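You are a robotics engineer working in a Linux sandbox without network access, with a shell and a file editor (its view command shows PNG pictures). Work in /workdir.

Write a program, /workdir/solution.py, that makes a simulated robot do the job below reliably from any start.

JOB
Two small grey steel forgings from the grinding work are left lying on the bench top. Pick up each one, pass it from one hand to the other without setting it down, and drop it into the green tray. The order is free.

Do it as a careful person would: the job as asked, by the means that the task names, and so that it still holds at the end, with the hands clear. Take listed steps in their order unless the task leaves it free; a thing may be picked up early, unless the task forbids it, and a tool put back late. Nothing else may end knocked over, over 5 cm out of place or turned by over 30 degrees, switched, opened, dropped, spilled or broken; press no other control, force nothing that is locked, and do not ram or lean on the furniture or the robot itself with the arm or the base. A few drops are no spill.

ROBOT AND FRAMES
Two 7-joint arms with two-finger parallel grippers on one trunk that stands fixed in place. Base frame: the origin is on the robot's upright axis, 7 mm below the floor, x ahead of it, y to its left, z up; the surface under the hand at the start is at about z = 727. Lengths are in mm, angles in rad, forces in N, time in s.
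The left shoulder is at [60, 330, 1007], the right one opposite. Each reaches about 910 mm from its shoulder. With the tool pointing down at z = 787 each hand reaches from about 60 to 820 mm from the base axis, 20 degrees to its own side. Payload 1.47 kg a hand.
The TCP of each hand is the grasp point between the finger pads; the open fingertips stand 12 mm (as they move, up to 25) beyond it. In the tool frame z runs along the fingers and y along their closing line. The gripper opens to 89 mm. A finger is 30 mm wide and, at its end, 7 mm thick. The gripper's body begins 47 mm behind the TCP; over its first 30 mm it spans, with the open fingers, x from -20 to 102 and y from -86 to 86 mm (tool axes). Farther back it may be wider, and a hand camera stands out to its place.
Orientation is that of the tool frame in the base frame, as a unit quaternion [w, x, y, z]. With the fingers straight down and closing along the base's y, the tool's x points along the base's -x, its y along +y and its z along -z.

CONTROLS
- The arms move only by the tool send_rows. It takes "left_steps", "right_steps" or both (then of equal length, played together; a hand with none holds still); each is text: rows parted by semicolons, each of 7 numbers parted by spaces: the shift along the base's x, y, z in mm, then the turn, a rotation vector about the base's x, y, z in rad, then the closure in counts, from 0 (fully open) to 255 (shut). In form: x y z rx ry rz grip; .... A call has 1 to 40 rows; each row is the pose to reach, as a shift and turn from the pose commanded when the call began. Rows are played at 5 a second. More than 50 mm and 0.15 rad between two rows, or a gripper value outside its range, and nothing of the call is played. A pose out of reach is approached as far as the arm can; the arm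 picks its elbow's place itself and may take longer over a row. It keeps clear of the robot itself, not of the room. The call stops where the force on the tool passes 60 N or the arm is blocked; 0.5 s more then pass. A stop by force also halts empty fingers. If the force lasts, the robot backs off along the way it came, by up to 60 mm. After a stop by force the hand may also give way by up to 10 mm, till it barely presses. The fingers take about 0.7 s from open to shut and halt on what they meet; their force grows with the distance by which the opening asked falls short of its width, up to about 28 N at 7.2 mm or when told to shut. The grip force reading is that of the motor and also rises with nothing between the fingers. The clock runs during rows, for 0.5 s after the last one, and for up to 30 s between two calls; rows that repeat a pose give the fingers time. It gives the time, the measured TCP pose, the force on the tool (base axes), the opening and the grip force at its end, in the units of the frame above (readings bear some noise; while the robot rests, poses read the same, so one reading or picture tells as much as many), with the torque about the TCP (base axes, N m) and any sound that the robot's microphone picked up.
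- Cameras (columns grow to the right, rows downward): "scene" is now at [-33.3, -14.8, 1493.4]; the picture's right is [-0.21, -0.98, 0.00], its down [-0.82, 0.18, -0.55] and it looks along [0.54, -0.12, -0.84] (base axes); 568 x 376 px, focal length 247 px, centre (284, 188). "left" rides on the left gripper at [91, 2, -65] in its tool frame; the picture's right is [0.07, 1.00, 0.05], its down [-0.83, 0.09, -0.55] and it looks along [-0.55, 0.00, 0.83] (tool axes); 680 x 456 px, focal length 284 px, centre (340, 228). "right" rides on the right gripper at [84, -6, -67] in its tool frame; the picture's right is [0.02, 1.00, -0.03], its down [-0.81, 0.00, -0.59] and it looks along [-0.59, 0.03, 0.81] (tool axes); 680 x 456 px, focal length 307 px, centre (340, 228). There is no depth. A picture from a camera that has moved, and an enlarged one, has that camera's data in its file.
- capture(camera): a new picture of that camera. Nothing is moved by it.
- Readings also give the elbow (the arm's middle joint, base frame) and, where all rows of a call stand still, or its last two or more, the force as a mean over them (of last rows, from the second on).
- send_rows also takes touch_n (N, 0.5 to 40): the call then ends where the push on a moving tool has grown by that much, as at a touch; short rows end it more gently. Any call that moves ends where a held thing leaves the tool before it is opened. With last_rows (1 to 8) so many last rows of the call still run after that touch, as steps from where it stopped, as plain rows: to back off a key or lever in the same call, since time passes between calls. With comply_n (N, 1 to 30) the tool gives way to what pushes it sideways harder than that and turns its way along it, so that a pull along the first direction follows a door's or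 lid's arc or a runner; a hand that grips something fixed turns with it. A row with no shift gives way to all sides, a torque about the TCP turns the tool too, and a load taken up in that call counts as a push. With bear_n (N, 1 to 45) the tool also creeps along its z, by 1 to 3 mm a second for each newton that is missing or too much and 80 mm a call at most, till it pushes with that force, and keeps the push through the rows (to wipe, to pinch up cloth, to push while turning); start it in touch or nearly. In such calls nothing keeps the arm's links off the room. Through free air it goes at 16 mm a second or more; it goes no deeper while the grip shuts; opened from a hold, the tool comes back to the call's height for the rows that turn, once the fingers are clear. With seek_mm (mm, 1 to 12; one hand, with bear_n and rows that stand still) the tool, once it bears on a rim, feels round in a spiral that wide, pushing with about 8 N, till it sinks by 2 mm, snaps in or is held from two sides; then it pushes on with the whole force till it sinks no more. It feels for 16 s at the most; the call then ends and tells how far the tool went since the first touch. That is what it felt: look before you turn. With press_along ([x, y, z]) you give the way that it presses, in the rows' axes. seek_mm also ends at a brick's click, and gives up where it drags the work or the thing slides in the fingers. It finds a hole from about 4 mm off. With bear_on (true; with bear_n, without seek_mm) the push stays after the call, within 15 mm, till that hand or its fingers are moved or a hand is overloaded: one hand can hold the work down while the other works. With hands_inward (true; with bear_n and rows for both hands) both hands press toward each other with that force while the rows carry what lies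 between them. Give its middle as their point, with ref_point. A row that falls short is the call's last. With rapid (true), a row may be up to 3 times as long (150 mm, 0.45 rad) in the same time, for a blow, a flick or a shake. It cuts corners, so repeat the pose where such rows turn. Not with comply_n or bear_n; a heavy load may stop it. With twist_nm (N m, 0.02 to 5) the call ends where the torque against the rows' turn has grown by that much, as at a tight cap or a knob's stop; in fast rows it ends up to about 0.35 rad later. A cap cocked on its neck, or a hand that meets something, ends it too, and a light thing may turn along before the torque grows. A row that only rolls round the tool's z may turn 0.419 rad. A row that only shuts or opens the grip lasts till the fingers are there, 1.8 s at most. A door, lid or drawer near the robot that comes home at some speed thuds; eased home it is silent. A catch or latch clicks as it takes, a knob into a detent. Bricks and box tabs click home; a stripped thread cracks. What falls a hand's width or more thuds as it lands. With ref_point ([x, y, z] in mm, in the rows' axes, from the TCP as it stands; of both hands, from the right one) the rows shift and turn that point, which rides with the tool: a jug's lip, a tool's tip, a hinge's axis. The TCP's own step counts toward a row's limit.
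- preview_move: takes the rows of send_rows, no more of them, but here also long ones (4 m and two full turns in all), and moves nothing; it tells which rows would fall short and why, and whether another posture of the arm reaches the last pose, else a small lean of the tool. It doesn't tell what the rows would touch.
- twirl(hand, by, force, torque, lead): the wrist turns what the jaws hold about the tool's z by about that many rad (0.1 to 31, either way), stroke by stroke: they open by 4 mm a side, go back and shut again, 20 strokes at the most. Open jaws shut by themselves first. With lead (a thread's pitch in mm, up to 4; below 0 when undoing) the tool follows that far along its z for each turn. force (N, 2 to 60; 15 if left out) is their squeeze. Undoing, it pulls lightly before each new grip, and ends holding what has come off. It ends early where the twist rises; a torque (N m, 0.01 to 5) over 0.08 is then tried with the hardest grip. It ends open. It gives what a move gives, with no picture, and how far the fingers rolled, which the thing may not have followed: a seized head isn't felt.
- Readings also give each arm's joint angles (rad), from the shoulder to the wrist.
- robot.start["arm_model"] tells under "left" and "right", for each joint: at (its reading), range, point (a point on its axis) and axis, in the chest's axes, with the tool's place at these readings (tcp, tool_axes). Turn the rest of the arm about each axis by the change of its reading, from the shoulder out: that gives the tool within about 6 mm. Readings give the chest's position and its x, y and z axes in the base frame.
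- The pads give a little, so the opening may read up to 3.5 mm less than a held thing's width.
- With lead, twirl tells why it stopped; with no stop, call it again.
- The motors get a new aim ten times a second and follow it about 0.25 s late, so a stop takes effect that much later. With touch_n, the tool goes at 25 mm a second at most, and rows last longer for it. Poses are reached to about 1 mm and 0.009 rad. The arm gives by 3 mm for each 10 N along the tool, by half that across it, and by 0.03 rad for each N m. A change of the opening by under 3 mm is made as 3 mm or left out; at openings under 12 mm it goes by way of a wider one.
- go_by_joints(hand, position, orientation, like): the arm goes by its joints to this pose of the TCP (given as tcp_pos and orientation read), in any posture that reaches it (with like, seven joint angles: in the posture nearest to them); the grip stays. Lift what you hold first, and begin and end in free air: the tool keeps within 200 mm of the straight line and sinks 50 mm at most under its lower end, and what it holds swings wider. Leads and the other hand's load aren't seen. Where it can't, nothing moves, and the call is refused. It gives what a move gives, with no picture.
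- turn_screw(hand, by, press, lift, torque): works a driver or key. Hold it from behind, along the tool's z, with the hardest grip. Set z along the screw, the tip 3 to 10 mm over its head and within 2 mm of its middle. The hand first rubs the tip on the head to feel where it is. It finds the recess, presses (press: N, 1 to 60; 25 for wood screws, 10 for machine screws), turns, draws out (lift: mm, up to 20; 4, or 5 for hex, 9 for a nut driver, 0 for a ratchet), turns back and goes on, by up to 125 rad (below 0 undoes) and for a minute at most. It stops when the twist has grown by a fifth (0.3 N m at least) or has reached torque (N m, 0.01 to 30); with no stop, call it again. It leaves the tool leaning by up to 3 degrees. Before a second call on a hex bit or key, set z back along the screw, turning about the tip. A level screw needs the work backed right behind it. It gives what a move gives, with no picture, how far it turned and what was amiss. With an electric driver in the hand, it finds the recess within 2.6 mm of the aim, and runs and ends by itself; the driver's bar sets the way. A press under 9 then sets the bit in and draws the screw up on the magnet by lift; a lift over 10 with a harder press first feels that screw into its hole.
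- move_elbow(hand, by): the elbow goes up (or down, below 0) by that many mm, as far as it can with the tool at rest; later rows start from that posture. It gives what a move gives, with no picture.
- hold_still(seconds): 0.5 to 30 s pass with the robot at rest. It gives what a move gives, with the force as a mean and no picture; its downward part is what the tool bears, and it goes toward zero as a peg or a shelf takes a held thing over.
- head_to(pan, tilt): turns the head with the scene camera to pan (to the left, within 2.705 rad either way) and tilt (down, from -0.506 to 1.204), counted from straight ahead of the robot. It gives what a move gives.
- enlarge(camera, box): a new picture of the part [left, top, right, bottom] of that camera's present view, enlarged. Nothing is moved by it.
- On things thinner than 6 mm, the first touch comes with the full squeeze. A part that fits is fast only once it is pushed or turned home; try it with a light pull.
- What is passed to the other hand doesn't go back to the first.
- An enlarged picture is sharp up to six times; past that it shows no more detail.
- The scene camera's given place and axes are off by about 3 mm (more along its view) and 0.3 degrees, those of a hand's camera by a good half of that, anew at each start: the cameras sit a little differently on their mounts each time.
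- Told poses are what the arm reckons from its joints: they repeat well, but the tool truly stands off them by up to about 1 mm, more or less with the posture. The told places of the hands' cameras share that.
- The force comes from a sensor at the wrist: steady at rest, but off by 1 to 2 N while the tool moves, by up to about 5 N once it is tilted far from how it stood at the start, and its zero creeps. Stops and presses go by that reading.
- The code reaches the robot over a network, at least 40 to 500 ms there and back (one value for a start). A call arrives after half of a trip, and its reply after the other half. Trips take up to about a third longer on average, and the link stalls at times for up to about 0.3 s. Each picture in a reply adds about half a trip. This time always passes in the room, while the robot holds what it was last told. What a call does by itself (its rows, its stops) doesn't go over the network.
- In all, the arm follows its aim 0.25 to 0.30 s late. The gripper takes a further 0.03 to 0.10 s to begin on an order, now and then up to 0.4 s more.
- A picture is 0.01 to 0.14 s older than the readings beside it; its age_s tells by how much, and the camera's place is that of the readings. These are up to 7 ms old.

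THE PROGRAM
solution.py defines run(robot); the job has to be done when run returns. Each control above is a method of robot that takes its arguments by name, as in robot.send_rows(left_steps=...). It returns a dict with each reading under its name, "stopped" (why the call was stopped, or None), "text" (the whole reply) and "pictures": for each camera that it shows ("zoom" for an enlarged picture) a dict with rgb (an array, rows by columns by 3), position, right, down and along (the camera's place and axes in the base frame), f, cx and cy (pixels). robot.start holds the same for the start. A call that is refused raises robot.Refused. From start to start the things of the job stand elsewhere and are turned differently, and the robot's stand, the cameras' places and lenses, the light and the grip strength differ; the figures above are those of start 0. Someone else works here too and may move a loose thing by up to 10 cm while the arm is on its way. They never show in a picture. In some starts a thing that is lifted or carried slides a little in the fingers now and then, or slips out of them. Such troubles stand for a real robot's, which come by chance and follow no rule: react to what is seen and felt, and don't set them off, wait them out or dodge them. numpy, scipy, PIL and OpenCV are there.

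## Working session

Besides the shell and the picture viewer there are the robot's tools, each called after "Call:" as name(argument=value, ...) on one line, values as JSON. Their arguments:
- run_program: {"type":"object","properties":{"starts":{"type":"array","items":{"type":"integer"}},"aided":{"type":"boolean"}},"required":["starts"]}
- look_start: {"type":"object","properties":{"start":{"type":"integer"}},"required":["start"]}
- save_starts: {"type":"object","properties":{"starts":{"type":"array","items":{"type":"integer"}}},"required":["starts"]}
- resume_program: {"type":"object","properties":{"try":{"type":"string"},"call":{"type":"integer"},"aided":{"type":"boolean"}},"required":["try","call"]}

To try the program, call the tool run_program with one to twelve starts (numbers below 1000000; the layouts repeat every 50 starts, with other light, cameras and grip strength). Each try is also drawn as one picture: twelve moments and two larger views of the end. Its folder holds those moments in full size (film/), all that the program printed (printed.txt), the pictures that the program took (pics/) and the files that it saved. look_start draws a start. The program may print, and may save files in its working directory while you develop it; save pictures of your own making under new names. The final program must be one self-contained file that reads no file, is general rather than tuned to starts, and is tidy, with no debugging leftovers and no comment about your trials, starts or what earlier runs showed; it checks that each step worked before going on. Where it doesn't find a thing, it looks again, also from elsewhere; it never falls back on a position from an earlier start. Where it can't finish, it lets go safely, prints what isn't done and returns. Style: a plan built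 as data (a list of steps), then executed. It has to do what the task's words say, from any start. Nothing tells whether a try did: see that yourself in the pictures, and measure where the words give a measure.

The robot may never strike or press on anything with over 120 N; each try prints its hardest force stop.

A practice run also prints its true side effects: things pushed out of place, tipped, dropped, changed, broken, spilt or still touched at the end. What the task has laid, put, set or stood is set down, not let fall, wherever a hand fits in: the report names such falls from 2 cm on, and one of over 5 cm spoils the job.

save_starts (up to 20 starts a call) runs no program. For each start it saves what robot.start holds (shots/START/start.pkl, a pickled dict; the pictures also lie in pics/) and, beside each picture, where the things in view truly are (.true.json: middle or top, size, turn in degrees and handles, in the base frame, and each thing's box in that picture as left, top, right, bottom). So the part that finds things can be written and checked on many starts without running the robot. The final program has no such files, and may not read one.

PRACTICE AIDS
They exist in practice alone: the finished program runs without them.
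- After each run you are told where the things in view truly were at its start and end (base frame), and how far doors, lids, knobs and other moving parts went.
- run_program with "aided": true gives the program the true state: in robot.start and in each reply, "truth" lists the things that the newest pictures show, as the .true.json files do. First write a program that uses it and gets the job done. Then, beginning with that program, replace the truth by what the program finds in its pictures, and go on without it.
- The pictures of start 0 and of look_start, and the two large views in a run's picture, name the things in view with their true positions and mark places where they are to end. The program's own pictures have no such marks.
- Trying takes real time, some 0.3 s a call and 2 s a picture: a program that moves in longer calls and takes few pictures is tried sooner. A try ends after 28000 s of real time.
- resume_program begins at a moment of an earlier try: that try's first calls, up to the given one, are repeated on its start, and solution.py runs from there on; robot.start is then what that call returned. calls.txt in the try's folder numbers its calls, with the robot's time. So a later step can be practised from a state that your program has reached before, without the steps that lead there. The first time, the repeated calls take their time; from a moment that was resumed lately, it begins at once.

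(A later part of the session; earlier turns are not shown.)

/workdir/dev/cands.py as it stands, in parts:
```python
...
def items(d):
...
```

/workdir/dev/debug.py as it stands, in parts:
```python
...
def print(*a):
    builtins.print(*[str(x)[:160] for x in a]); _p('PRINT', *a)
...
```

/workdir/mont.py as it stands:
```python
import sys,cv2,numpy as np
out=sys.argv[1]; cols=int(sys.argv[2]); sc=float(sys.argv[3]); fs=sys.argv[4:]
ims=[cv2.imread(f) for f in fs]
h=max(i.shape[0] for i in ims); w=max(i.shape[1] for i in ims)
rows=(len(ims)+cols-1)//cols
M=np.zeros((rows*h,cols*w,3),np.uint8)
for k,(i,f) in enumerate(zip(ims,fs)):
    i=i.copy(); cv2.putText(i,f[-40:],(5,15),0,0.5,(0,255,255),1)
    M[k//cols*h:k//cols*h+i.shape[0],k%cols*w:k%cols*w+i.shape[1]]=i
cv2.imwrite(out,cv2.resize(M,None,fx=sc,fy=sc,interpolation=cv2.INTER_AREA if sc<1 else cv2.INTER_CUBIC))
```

Call:
run_program(starts=[30,31,32,33,34,35,36,37,38,39])

```text
start 30: the program ran to its end; ended at 220 s after 78 calls; force stops 0; side effects: none; picture: runs/021_start30/film.png
truly, at the start (base frame, mm): rocker forging middle [772.0, 120.0, 725.0], turned -28.0 degrees; green tray for ground parts middle [354.0, -281.0, 731.0], turned 55.0 degrees; rocker forging middle [742.0, 13.0, 725.0], turned 12.0 degrees; flat file middle [472.0, 147.0, 725.0], turned -69.0 degrees; taped finger guard middle [528.0, 290.0, 725.0], turned -17.0 degrees; taped finger guard middle [625.0, -168.0, 725.0], turned -1.0 degrees; left work glove middle [614.0, 194.0, 724.0]; blackened wad of tape middle [702.0, -188.0, 726.0], turned -87.0 degrees; right work glove middle [748.0, -274.0, 723.0]; blackened wad of tape middle [593.0, 35.0, 725.0], turned -92.0 degrees; blue tray for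 rough parts middle [511.0, -105.0, 731.0], turned -113.0 degrees; taped finger guard middle [656.0, -99.0, 725.0], turned 87.0 degrees; spanner middle [633.0, 344.0, 721.0], turned -3.0 degrees; taped finger guard middle [754.0, -147.0, 725.0], turned -81.0 degrees; mobile phone middle [770.0, 221.0, 746.0], turned -105.0 degrees
truly, at the end (base frame, mm): rocker forging middle [339.0, -315.0, 729.0], turned 115.0 degrees; green tray for ground parts middle [354.0, -281.0, 731.0], turned 55.0 degrees; rocker forging middle [383.0, -250.0, 729.0], turned 103.0 degrees; taped finger guard middle [528.0, 290.0, 725.0], turned -17.0 degrees; spanner middle [633.0, 344.0, 721.0], turned -3.0 degrees; flat file middle [472.0, 147.0, 725.0], turned -69.0 degrees; left bench drawer middle [348.0, 487.0, 607.0], slid to 0.0 (shut 0.0, open 280.0); folded lime sack middle [712.0, 485.0, 721.0], its own corners [[567.0, 550.0, 718.0], [567.0, 549.0, 720.0], [569.0, 549.0, 722.0], [570.0, 551.0, 724.0]], 26% lying open; left work glove middle [614.0, 194.0, 724.0]; taped finger guard middle [625.0, -168.0, 725.0], turned -1.0 degrees; blue tray for rough parts middle [511.0, -105.0, 731.0], turned -113.0 degrees; right work glove middle [748.0, -274.0, 723.0]; blackened wad of tape middle [702.0, -188.0, 726.0], turned -87.0 degrees
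truly, parts that move: left bench drawer slides from 0 (shut) to 280 (open) mm: 0 at the start, 0 to 0 on the way, 0 at the end; red stop button on the bench box slides from 0 (shut) to 4 (open) mm: -0 at the start, -0 to -0 on the way, -0 at the end; green start button on the bench box slides from 0 (shut) to 4 (open) mm: -0 at the start, -0 to -0 on the way, -0 at the end; phone side key slides from 0 (shut) to 1 (open) mm: -0 at the start, -0 to -0 on the way, -0 at the end; right bench drawer slides from 0 (shut) to 280 (open) mm: 0 at the start, 0 to 0 on the way, 0 at the end
Done: pass one forging and drop it into the green tray
Done: pass the other and drop it into the green tray
Done: take the hands clear

start 31: the program ran to its end; ended at 245 s after 78 calls; force stops 0; side effects: none; picture: runs/021_start31/film.png
truly, at the start (base frame, mm): rocker forging middle [781.0, 109.0, 725.0], turned -61.0 degrees; green tray for ground parts middle [307.0, -105.0, 732.0], turned 134.0 degrees; rocker forging middle [738.0, 26.0, 725.0], turned 7.0 degrees; blue tray for rough parts middle [510.0, -83.0, 732.0], turned -71.0 degrees; flat file middle [437.0, 189.0, 726.0], turned -50.0 degrees; taped finger guard middle [646.0, -134.0, 726.0], turned 31.0 degrees; taped finger guard middle [634.0, -69.0, 726.0], turned 43.0 degrees; blackened wad of tape middle [683.0, -171.0, 727.0], turned -92.0 degrees; taped finger guard middle [507.0, 353.0, 726.0], turned -26.0 degrees; left work glove middle [625.0, 217.0, 724.0]; right work glove middle [721.0, -260.0, 724.0]; taped finger guard middle [734.0, -132.0, 726.0], turned -113.0 degrees; blackened wad of tape middle [677.0, 42.0, 726.0], turned -148.0 degrees; right bench drawer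 middle [364.0, 0.0, 608.0], slid to 0.0 (shut 0.0, open 280.0); spanner middle [671.0, 373.0, 722.0], turned -2.0 degrees; mobile phone middle [782.0, 232.0, 746.0], turned -109.0 degrees
truly, at the end (base frame, mm): rocker forging middle [329.0, -129.0, 729.0], turned 99.0 degrees; green tray for ground parts middle [307.0, -104.0, 732.0], turned 134.0 degrees; rocker forging middle [276.0, -72.0, 729.0], turned 99.0 degrees; taped finger guard middle [507.0, 353.0, 726.0], turned -26.0 degrees; flat file middle [437.0, 189.0, 726.0], turned -50.0 degrees; spanner middle [671.0, 373.0, 722.0], turned -2.0 degrees; left bench drawer middle [382.0, 530.0, 608.0], slid to 0.0 (shut 0.0, open 280.0); left work glove middle [625.0, 217.0, 724.0]; folded lime sack middle [746.0, 499.0, 722.0], its own corners [[606.0, 576.0, 719.0], [605.0, 575.0, 720.0], [607.0, 574.0, 723.0], [609.0, 576.0, 725.0]], 26% lying open; right work glove middle [721.0, -260.0, 724.0]; blue tray for rough parts middle [510.0, -83.0, 732.0], turned -71.0 degrees; blackened wad of tape middle [683.0, -171.0, 727.0], turned -92.0 degrees; taped finger guard middle [646.0, -134.0, 726.0], turned 31.0 degrees
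truly, parts that move: right bench drawer slides from 0 (shut) to 280 (open) mm: 0 at the start, 0 to 0 on the way, 0 at the end; left bench drawer slides from 0 (shut) to 280 (open) mm: 0 at the start, 0 to 0 on the way, 0 at the end; phone side key slides from 0 (shut) to 1 (open) mm: -0 at the start, -0 to -0 on the way, -0 at the end
Done: pass one forging and drop it into the green tray
Done: pass the other and drop it into the green tray
Done: take the hands clear

start 32: the program ran to its end; ended at 215 s after 78 calls; force stops 0; side effects: none; picture: runs/021_start32/film.png
truly, at the start (base frame, mm): rocker forging middle [787.0, 251.0, 737.0], turned -52.0 degrees; green tray for ground parts middle [392.0, -183.0, 744.0], turned 7.0 degrees; rocker forging middle [769.0, 159.0, 737.0], turned 14.0 degrees; flat file middle [473.0, 299.0, 738.0], turned -122.0 degrees; blackened wad of tape middle [604.0, 196.0, 738.0], turned -116.0 degrees; taped finger guard middle [501.0, 461.0, 738.0], turned -39.0 degrees; blue tray for rough parts middle [576.0, 58.0, 744.0], turned -85.0 degrees; left work glove middle [634.0, 334.0, 736.0]; right bench drawer middle [401.0, 88.0, 620.0], slid to 0.0 (shut 0.0, open 280.0)
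truly, at the end (base frame, mm): rocker forging middle [354.0, -184.0, 741.0], turned 103.0 degrees; green tray for ground parts middle [392.0, -183.0, 744.0], turned 7.0 degrees; rocker forging middle [434.0, -183.0, 741.0], turned 89.0 degrees; taped finger guard middle [501.0, 461.0, 738.0], turned -39.0 degrees; flat file middle [473.0, 299.0, 738.0], turned -122.0 degrees; spanner middle [632.0, 472.0, 734.0], turned 16.0 degrees; left work glove middle [634.0, 334.0, 736.0]; blackened wad of tape middle [604.0, 196.0, 738.0], turned -116.0 degrees; left bench drawer middle [355.0, 616.0, 620.0], slid to 0.0 (shut 0.0, open 280.0); mobile phone middle [788.0, 368.0, 758.0], turned -103.0 degrees; folded lime sack middle [719.0, 629.0, 734.0], its own corners [[571.0, 688.0, 731.0], [571.0, 687.0, 732.0], [573.0, 687.0, 735.0], [574.0, 688.0, 737.0]], 26% lying open; orange tape roll middle [791.0, 392.0, 742.0], turned -85.0 degrees
truly, parts that move: right bench drawer slides from 0 (shut) to 280 (open) mm: 0 at the start, 0 to 0 on the way, 0 at the end; left bench drawer slides from 0 (shut) to 280 (open) mm: 0 at the start, 0 to 0 on the way, 0 at the end; phone side key slides from 0 (shut) to 1 (open) mm: -0 at the start, -0 to -0 on the way, -0 at the end
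Done: pass one forging and drop it into the green tray
Done: pass the other and drop it into the green tray
Done: take the hands clear

start 33: the program ran to its end; ended at 212 s after 78 calls; force stops 0; side effects: none; picture: runs/021_start33/film.png
truly, at the start (base frame, mm): rocker forging middle [819.0, 76.0, 721.0], turned -44.0 degrees; green tray for ground parts middle [501.0, -294.0, 727.0], turned -172.0 degrees; rocker forging middle [766.0, -24.0, 721.0], turned 6.0 degrees; flat file middle [476.0, 122.0, 721.0], turned -51.0 degrees; taped finger guard middle [576.0, 235.0, 722.0], turned -59.0 degrees; left work glove middle [655.0, 167.0, 720.0]; blue tray for rough parts middle [563.0, -100.0, 727.0], turned -92.0 degrees; blackened wad of tape middle [667.0, 35.0, 721.0], turned -82.0 degrees; taped finger guard middle [659.0, -119.0, 722.0], turned 88.0 degrees; taped finger guard middle [687.0, -180.0, 722.0], turned 18.0 degrees; spanner middle [672.0, 321.0, 717.0], turned 3.0 degrees; blackened wad of tape middle [710.0, -221.0, 722.0], turned -92.0 degrees; taped finger guard middle [720.0, -132.0, 722.0], turned -45.0 degrees; right bench drawer middle [393.0, -49.0, 604.0], slid to 0.0 (shut 0.0, open 280.0); right work glove middle [749.0, -311.0, 720.0]; mobile phone middle [812.0, 181.0, 742.0], turned -110.0 degrees
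truly, at the end (base frame, mm): rocker forging middle [528.0, -292.0, 725.0], turned 99.0 degrees; green tray for ground parts middle [500.0, -294.0, 727.0], turned -172.0 degrees; rocker forging middle [458.0, -306.0, 725.0], turned -77.0 degrees; taped finger guard middle [576.0, 235.0, 722.0], turned -59.0 degrees; flat file middle [476.0, 122.0, 721.0], turned -51.0 degrees; left bench drawer middle [414.0, 481.0, 604.0], slid to 0.0 (shut 0.0, open 280.0); spanner middle [672.0, 321.0, 717.0], turned 3.0 degrees; right work glove middle [749.0, -311.0, 720.0]; folded lime sack middle [777.0, 449.0, 717.0], its own corners [[637.0, 526.0, 714.0], [637.0, 525.0, 716.0], [639.0, 524.0, 718.0], [640.0, 526.0, 721.0]], 26% lying open; blackened wad of tape middle [710.0, -221.0, 722.0], turned -92.0 degrees; left work glove middle [655.0, 167.0, 720.0]; blue tray for rough parts middle [563.0, -100.0, 727.0], turned -92.0 degrees; taped finger guard middle [687.0, -180.0, 722.0], turned 18.0 degrees
truly, parts that move: right bench drawer slides from 0 (shut) to 280 (open) mm: 0 at the start, 0 to 0 on the way, 0 at the end; left bench drawer slides from 0 (shut) to 280 (open) mm: 0 at the start, 0 to 0 on the way, 0 at the end; red stop button on the bench box slides from 0 (shut) to 4 (open) mm: -0 at the start, -0 to -0 on the way, -0 at the end; phone side key slides from 0 (shut) to 1 (open) mm: -0 at the start, -0 to -0 on the way, -0 at the end
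Done: pass one forging and drop it into the green tray
Done: pass the other and drop it into the green tray
Done: take the hands clear

start 34: the program ran to its end; ended at 207 s after 78 calls; force stops 0; side effects: none; picture: runs/021_start34/film.png
truly, at the start (base frame, mm): rocker forging middle [797.0, 67.0, 719.0], turned -58.0 degrees; green tray for ground parts middle [323.0, -68.0, 726.0], turned -86.0 degrees; rocker forging middle [757.0, -32.0, 719.0], turned 3.0 degrees; blackened wad of tape middle [687.0, -225.0, 721.0], turned -96.0 degrees; right work glove middle [719.0, -317.0, 718.0]; taped finger guard middle [697.0, -162.0, 720.0], turned 14.0 degrees; flat file middle [524.0, 203.0, 719.0], turned -83.0 degrees; taped finger guard middle [668.0, -105.0, 720.0], turned 64.0 degrees; blue tray for rough parts middle [522.0, -117.0, 726.0], turned -77.0 degrees; taped finger guard middle [727.0, -110.0, 720.0], turned -62.0 degrees; taped finger guard middle [583.0, 225.0, 720.0], turned -32.0 degrees; blackened wad of tape middle [624.0, -14.0, 720.0], turned -106.0 degrees; left work glove middle [658.0, 165.0, 718.0]; spanner middle [685.0, 318.0, 715.0], turned -1.0 degrees
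truly, at the end (base frame, mm): rocker forging middle [332.0, -104.0, 723.0], turned 95.0 degrees; green tray for ground parts middle [323.0, -68.0, 726.0], turned -86.0 degrees; rocker forging middle [317.0, -27.0, 723.0], turned -98.0 degrees; flat file middle [524.0, 203.0, 719.0], turned -83.0 degrees; taped finger guard middle [583.0, 225.0, 720.0], turned -32.0 degrees; left bench drawer middle [439.0, 495.0, 602.0], slid to 0.0 (shut 0.0, open 280.0); spanner middle [685.0, 318.0, 715.0], turned -1.0 degrees; right work glove middle [719.0, -317.0, 718.0]; blue tray for rough parts middle [522.0, -117.0, 726.0], turned -77.0 degrees; blackened wad of tape middle [687.0, -225.0, 721.0], turned -96.0 degrees; left work glove middle [658.0, 165.0, 718.0]; folded lime sack middle [799.0, 438.0, 716.0], its own corners [[665.0, 525.0, 712.0], [664.0, 524.0, 714.0], [666.0, 523.0, 716.0], [668.0, 525.0, 719.0]], 26% lying open
truly, parts that move: left bench drawer slides from 0 (shut) to 280 (open) mm: 0 at the start, 0 to 0 on the way, 0 at the end; phone side key slides from 0 (shut) to 1 (open) mm: -0 at the start, -0 to -0 on the way, -0 at the end; right bench drawer slides from 0 (shut) to 280 (open) mm: 0 at the start, 0 to 0 on the way, 0 at the end
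Done: pass one forging and drop it into the green tray
Done: pass the other and drop it into the green tray
Done: take the hands clear

start 35: the program ran to its end; ended at 213 s after 78 calls; force stops 0; side effects: none; picture: runs/021_start35/film.png
truly, at the start (base frame, mm): rocker forging middle [776.0, 169.0, 735.0], turned -26.0 degrees; green tray for ground parts middle [348.0, 19.0, 742.0], turned -153.0 degrees; rocker forging middle [738.0, 76.0, 735.0], turned 10.0 degrees; flat file middle [502.0, 287.0, 735.0], turned -69.0 degrees; taped finger guard middle [530.0, 357.0, 736.0], turned -19.0 degrees; left work glove middle [615.0, 259.0, 734.0]; blackened wad of tape middle [632.0, 120.0, 736.0], turned -81.0 degrees; spanner middle [654.0, 396.0, 731.0], turned 1.0 degrees; blue tray for rough parts middle [540.0, -13.0, 742.0], turned -89.0 degrees; mobile phone middle [771.0, 284.0, 756.0], turned -106.0 degrees; taped finger guard middle [636.0, 8.0, 736.0], turned 25.0 degrees; orange tape roll middle [776.0, 307.0, 740.0], turned -89.0 degrees; taped finger guard middle [667.0, -74.0, 736.0], turned 29.0 degrees; right bench drawer middle [367.0, 28.0, 618.0], slid to 0.0 (shut 0.0, open 280.0); blackened wad of tape middle [694.0, -124.0, 737.0], turned -89.0 degrees
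truly, at the end (base frame, mm): rocker forging middle [320.0, 8.0, 739.0], turned 92.0 degrees; green tray for ground parts middle [348.0, 20.0, 742.0], turned -153.0 degrees; rocker forging middle [393.0, 37.0, 739.0], turned 82.0 degrees; flat file middle [502.0, 287.0, 735.0], turned -69.0 degrees; taped finger guard middle [530.0, 357.0, 736.0], turned -19.0 degrees; spanner middle [654.0, 396.0, 731.0], turned 1.0 degrees; left work glove middle [615.0, 259.0, 734.0]; left bench drawer middle [355.0, 558.0, 618.0], slid to 0.0 (shut 0.0, open 280.0); folded lime sack middle [719.0, 548.0, 732.0], its own corners [[575.0, 617.0, 728.0], [575.0, 616.0, 730.0], [577.0, 615.0, 732.0], [578.0, 617.0, 735.0]], 26% lying open; mobile phone middle [771.0, 284.0, 756.0], turned -106.0 degrees; orange tape roll middle [776.0, 307.0, 740.0], turned -89.0 degrees; blackened wad of tape middle [632.0, 120.0, 736.0], turned -81.0 degrees; phone side key middle [771.0, 244.0, 756.0], slid to -0.0 (shut 0.0, open 1.0); right work glove middle [738.0, -211.0, 734.0]
truly, parts that move: right bench drawer slides from 0 (shut) to 280 (open) mm: 0 at the start, 0 to 0 on the way, 0 at the end; left bench drawer slides from 0 (shut) to 280 (open) mm: 0 at the start, 0 to 0 on the way, 0 at the end; phone side key slides from 0 (shut) to 1 (open) mm: -0 at the start, -0 to -0 on the way, -0 at the end
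Done: pass one forging and drop it into the green tray
Done: pass the other and drop it into the green tray
Done: take the hands clear

start 36: the program ran to its end; ended at 211 s after 78 calls; force stops 0; side effects: none; picture: runs/021_start36/film.png
truly, at the start (base frame, mm): rocker forging middle [778.0, 233.0, 719.0], turned -18.0 degrees; green tray for ground parts middle [351.0, -162.0, 726.0], turned 102.0 degrees; rocker forging middle [752.0, 122.0, 719.0], turned 14.0 degrees; flat file middle [487.0, 281.0, 720.0], turned -87.0 degrees; taped finger guard middle [536.0, 329.0, 720.0], turned -60.0 degrees; blue tray for rough parts middle [560.0, 20.0, 726.0], turned -85.0 degrees; left work glove middle [617.0, 296.0, 718.0]; taped finger guard middle [656.0, -12.0, 720.0], turned 75.0 degrees; spanner middle [613.0, 452.0, 716.0], turned 10.0 degrees; taped finger guard middle [694.0, -43.0, 720.0], turned 25.0 degrees; blackened wad of tape middle [722.0, -81.0, 721.0], turned -85.0 degrees; blackened wad of tape middle [669.0, 140.0, 720.0], turned -78.0 degrees; taped finger guard middle [721.0, 25.0, 720.0], turned -56.0 degrees; mobile phone middle [771.0, 331.0, 740.0], turned -102.0 degrees
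truly, at the end (base frame, mm): rocker forging middle [363.0, -194.0, 723.0], turned 104.0 degrees; green tray for ground parts middle [351.0, -162.0, 726.0], turned 102.0 degrees; rocker forging middle [342.0, -119.0, 723.0], turned 96.0 degrees; flat file middle [487.0, 281.0, 720.0], turned -87.0 degrees; taped finger guard middle [536.0, 329.0, 720.0], turned -60.0 degrees; spanner middle [613.0, 452.0, 716.0], turned 10.0 degrees; left work glove middle [617.0, 296.0, 718.0]; folded lime sack middle [701.0, 592.0, 716.0], its own corners [[553.0, 650.0, 713.0], [552.0, 649.0, 714.0], [555.0, 649.0, 717.0], [556.0, 651.0, 719.0]], 26% lying open; left bench drawer middle [337.0, 577.0, 602.0], slid to 0.0 (shut 0.0, open 280.0); mobile phone middle [771.0, 331.0, 740.0], turned -102.0 degrees; orange tape roll middle [774.0, 355.0, 724.0], turned -85.0 degrees; phone side key middle [774.0, 291.0, 740.0], slid to -0.0 (shut 0.0, open 1.0); blackened wad of tape middle [669.0, 140.0, 720.0], turned -78.0 degrees
truly, parts that move: left bench drawer slides from 0 (shut) to 280 (open) mm: 0 at the start, 0 to 0 on the way, 0 at the end; phone side key slides from 0 (shut) to 1 (open) mm: -0 at the start, -0 to -0 on the way, -0 at the end; right bench drawer slides from 0 (shut) to 280 (open) mm: 0 at the start, 0 to 0 on the way, 0 at the end
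Done: pass one forging and drop it into the green tray
Done: pass the other and drop it into the green tray
Done: take the hands clear

start 37: the program ran to its end; ended at 231 s after 78 calls; force stops 0; side effects: none; picture: runs/021_start37/film.png
truly, at the start (base frame, mm): rocker forging middle [775.0, 134.0, 719.0], turned -29.0 degrees; green tray for ground parts middle [370.0, -200.0, 726.0], turned 100.0 degrees; rocker forging middle [756.0, 40.0, 719.0], turned 13.0 degrees; blue tray for rough parts middle [550.0, -89.0, 726.0], turned -93.0 degrees; red stop button on the bench box middle [504.0, 821.0, 773.0], slid to -0.0 (shut 0.0, open 4.0); green start button on the bench box middle [557.0, 825.0, 773.0], slid to -0.0 (shut 0.0, open 4.0); emergency stop knob middle [622.0, 830.0, 789.0], slid to 0.0 (shut 0.0, open 8.0); taped finger guard middle [678.0, -66.0, 720.0], turned 35.0 degrees; taped finger guard middle [708.0, -116.0, 720.0], turned 37.0 degrees; blackened wad of tape middle [723.0, -162.0, 721.0], turned -86.0 degrees; blackened wad of tape middle [609.0, 62.0, 720.0], turned -111.0 degrees; right work glove middle [771.0, -247.0, 718.0]; taped finger guard middle [756.0, -59.0, 720.0], turned -84.0 degrees; right bench drawer middle [387.0, -27.0, 602.0], slid to 0.0 (shut 0.0, open 280.0); folded lime sack middle [712.0, 511.0, 716.0], its own corners [[564.0, 571.0, 713.0], [564.0, 570.0, 714.0], [566.0, 570.0, 717.0], [567.0, 572.0, 719.0]], 26% lying open; left bench drawer middle [347.0, 501.0, 602.0], slid to 0.0 (shut 0.0, open 280.0)
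truly, at the end (base frame, mm): rocker forging middle [377.0, -238.0, 723.0], turned 96.0 degrees; green tray for ground parts middle [371.0, -199.0, 726.0], turned 100.0 degrees; rocker forging middle [372.0, -164.0, 723.0], turned 94.0 degrees; taped finger guard middle [511.0, 272.0, 720.0], turned -23.0 degrees; spanner middle [622.0, 372.0, 716.0], turned 10.0 degrees; flat file middle [463.0, 145.0, 719.0], turned -57.0 degrees; left bench drawer middle [347.0, 501.0, 602.0], slid to 0.0 (shut 0.0, open 280.0); left work glove middle [623.0, 217.0, 718.0]; folded lime sack middle [712.0, 511.0, 716.0], its own corners [[564.0, 571.0, 713.0], [564.0, 570.0, 714.0], [566.0, 570.0, 717.0], [567.0, 572.0, 719.0]], 26% lying open; blue tray for rough parts middle [550.0, -89.0, 726.0], turned -93.0 degrees; red stop button on the bench box middle [504.0, 821.0, 773.0], slid to -0.0 (shut 0.0, open 4.0); mobile phone middle [778.0, 249.0, 740.0], turned -103.0 degrees
truly, parts that move: red stop button on the bench box slides from 0 (shut) to 4 (open) mm: -0 at the start, -0 to -0 on the way, -0 at the end; green start button on the bench box slides from 0 (shut) to 4 (open) mm: -0 at the start, -0 to -0 on the way, -0 at the end; emergency stop knob slides from 0 (shut) to 8 (open) mm: 0 at the start, 0 to 0 on the way, 0 at the end; right bench drawer slides from 0 (shut) to 280 (open) mm: 0 at the start, 0 to 0 on the way, 0 at the end; left bench drawer slides from 0 (shut) to 280 (open) mm: 0 at the start, 0 to 0 on the way, 0 at the end; phone side key slides from 0 (shut) to 1 (open) mm: -0 at the start, -0 to -0 on the way, -0 at the end
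Done: pass one forging and drop it into the green tray
Done: pass the other and drop it into the green tray
Done: take the hands clear

start 38: the program ran to its end; ended at 221 s after 78 calls; force stops 0; side effects: none; picture: runs/021_start38/film.png
truly, at the start (base frame, mm): rocker forging middle [765.0, 186.0, 719.0], turned -28.0 degrees; green tray for ground parts middle [343.0, 53.0, 725.0], turned 111.0 degrees; rocker forging middle [724.0, 85.0, 719.0], turned 11.0 degrees; blue tray for rough parts middle [526.0, -6.0, 725.0], turned -88.0 degrees; taped finger guard middle [618.0, -26.0, 719.0], turned 84.0 degrees; flat file middle [480.0, 237.0, 719.0], turned -88.0 degrees; taped finger guard middle [655.0, -77.0, 719.0], turned 22.0 degrees; taped finger guard middle [515.0, 343.0, 719.0], turned 12.0 degrees; blackened wad of tape middle [682.0, -116.0, 720.0], turned -88.0 degrees; left work glove middle [599.0, 267.0, 718.0]; blackened wad of tape middle [646.0, 110.0, 719.0], turned -60.0 degrees; right work glove middle [726.0, -203.0, 717.0]; spanner middle [587.0, 409.0, 715.0], turned 6.0 degrees; taped finger guard middle [764.0, -62.0, 719.0], turned -97.0 degrees; right bench drawer middle [353.0, 34.0, 601.0], slid to 0.0 (shut 0.0, open 280.0)
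truly, at the end (base frame, mm): rocker forging middle [332.0, 90.0, 723.0], turned 90.0 degrees; green tray for ground parts middle [343.0, 53.0, 725.0], turned 111.0 degrees; rocker forging middle [357.0, 16.0, 723.0], turned 81.0 degrees; taped finger guard middle [515.0, 343.0, 719.0], turned 12.0 degrees; flat file middle [480.0, 237.0, 719.0], turned -88.0 degrees; spanner middle [587.0, 409.0, 715.0], turned 6.0 degrees; left work glove middle [599.0, 267.0, 718.0]; folded lime sack middle [700.0, 557.0, 715.0], its own corners [[556.0, 624.0, 712.0], [555.0, 623.0, 714.0], [557.0, 622.0, 716.0], [559.0, 624.0, 718.0]], 26% lying open; left bench drawer middle [336.0, 563.0, 601.0], slid to 0.0 (shut 0.0, open 280.0); mobile phone middle [755.0, 292.0, 740.0], turned -106.0 degrees; orange tape roll middle [759.0, 316.0, 723.0], turned -88.0 degrees; phone side key middle [755.0, 252.0, 740.0], slid to -0.0 (shut 0.0, open 1.0); right work glove middle [726.0, -203.0, 717.0]
truly, parts that move: right bench drawer slides from 0 (shut) to 280 (open) mm: 0 at the start, 0 to 0 on the way, 0 at the end; left bench drawer slides from 0 (shut) to 280 (open) mm: 0 at the start, 0 to 0 on the way, 0 at the end; phone side key slides from 0 (shut) to 1 (open) mm: -0 at the start, -0 to -0 on the way, -0 at the end
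Done: pass one forging and drop it into the green tray
Done: pass the other and drop it into the green tray
Done: take the hands clear

start 39: the program ran to its end; ended at 220 s after 78 calls; force stops 0; side effects: none; picture: runs/021_start39/film.png
truly, at the start (base frame, mm): rocker forging middle [811.0, 90.0, 722.0], turned -47.0 degrees; green tray for ground parts middle [406.0, -69.0, 729.0], turned 120.0 degrees; rocker forging middle [780.0, 2.0, 722.0], turned 12.0 degrees; blue tray for rough parts middle [585.0, -94.0, 729.0], turned -87.0 degrees; flat file middle [503.0, 148.0, 723.0], turned -76.0 degrees; taped finger guard middle [716.0, -161.0, 723.0], turned 23.0 degrees; taped finger guard middle [704.0, -87.0, 723.0], turned 87.0 degrees; taped finger guard middle [549.0, 236.0, 723.0], turned 28.0 degrees; blackened wad of tape middle [743.0, -199.0, 724.0], turned -87.0 degrees; blackened wad of tape middle [696.0, 21.0, 723.0], turned -115.0 degrees; left work glove middle [650.0, 181.0, 721.0]; taped finger guard middle [792.0, -152.0, 723.0], turned -68.0 degrees; right work glove middle [790.0, -285.0, 721.0]; right bench drawer middle [410.0, -59.0, 605.0], slid to 0.0 (shut 0.0, open 280.0); spanner middle [651.0, 337.0, 719.0], turned 9.0 degrees
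truly, at the end (base frame, mm): rocker forging middle [424.0, -101.0, 726.0], turned 85.0 degrees; green tray for ground parts middle [406.0, -69.0, 729.0], turned 120.0 degrees; rocker forging middle [376.0, -43.0, 726.0], turned -89.0 degrees; taped finger guard middle [549.0, 236.0, 723.0], turned 28.0 degrees; flat file middle [503.0, 148.0, 723.0], turned -76.0 degrees; spanner middle [651.0, 337.0, 719.0], turned 9.0 degrees; left bench drawer middle [379.0, 470.0, 605.0], slid to 0.0 (shut 0.0, open 280.0); folded lime sack middle [743.0, 474.0, 719.0], its own corners [[596.0, 537.0, 716.0], [596.0, 536.0, 717.0], [598.0, 535.0, 720.0], [600.0, 537.0, 722.0]], 26% lying open; left work glove middle [650.0, 181.0, 721.0]; blue tray for rough parts middle [585.0, -94.0, 729.0], turned -87.0 degrees
truly, parts that move: right bench drawer slides from 0 (shut) to 280 (open) mm: 0 at the start, 0 to 0 on the way, 0 at the end; left bench drawer slides from 0 (shut) to 280 (open) mm: 0 at the start, 0 to 0 on the way, 0 at the end; phone side key slides from 0 (shut) to 1 (open) mm: -0 at the start, -0 to -0 on the way, -0 at the end
Done: pass one forging and drop it into the green tray
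Done: pass the other and drop it into the green tray
Done: take the hands clear
```

```bash
cd /workdir && ls runs/021_start30/film; python - <<'EOF'
import numpy as np
D={30:((354,-281,731),55,[(339,-315,729),(383,-250,729)]),31:((307,-104,732),134,[(329,-129,729),(276,-72,729)]),32:((392,-183,744),7,[(354,-184,741),(434,-183,741)]),
33:((500,-294,727),-172,[(528,-292,725),(458,-306,725)]),34:((323,-68,726),-86,[(332,-104,723),(317,-27,723)]),35:((348,20,742),-153,[(320,8,739),(393,37,739)]),
36:((351,-162,726),102,[(363,-194,723),(342,-119,723)]),37:((371,-199,726),100,[(377,-238,723),(372,-164,723)]),38:((343,53,725),111,[(332,90,723),(357,16,723)]),39:((406,-69,729),120,[(424,-101,726),(376,-43,726)])}
for s,(c,a,F) in D.items():
    a=np.radians(a); R=np.array([[np.cos(a),-np.sin(a),0],[np.sin(a),np.cos(a),0],[0,0,1]])
    print(s,((np.array(F)-c)@R).round().tolist())
EOF
python mont.py /tmp/m.png 5 0.45 $(for s in 30 31 32 33 34 35 36 37 38 39; do ls runs/021_start$s/pics/*.png | tail -1; done)
python - <<'EOF'
import cv2,glob,numpy as np
rows=[]
for k in (4,9):
    ims=[]
    for s in range(30,40):
        im=cv2.imread(sorted(glob.glob('/workdir/runs/021_start%d/film/*'%s))[k]); h,w=im.shape[:2]
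        c=cv2.resize(im[int(.25*h):int(.8*h),int(.28*w):int(.72*w)],(300,250)); cv2.putText(c,str(s),(4,16),0,.6,(0,255,255),2); ims.append(c)
    rows+= [np.hstack(ims[:5]),np.hstack(ims[5:])]
cv2.imwrite('/tmp/p.png',np.vstack(rows))
EOF
```

```text
00_0s.png
01_9s.png
02_37s.png
03_67s.png
04_79s.png
05_89s.png
06_100s.png
07_116s.png
08_145s.png
09_179s.png
10_199s.png
11_220s.png
30 [[-36.0, -7.0, -2.0], [42.0, -6.0, -2.0]]
31 [[-33.0, 2.0, -3.0], [45.0, 0.0, -3.0]]
32 [[-38.0, 4.0, -3.0], [42.0, -5.0, -3.0]]
33 [[-28.0, 2.0, -2.0], [43.0, 6.0, -2.0]]
34 [[37.0, 6.0, -3.0], [-41.0, -3.0, -3.0]]
35 [[30.0, -2.0, -3.0], [-48.0, 5.0, -3.0]]
36 [[-34.0, -5.0, -3.0], [44.0, -0.0, -3.0]]
37 [[-39.0, 1.0, -3.0], [34.0, -7.0, -3.0]]
38 [[38.0, -3.0, -2.0], [-40.0, 0.0, -2.0]]
39 [[-37.0, 0.0, -3.0], [38.0, 13.0, -3.0]]
```

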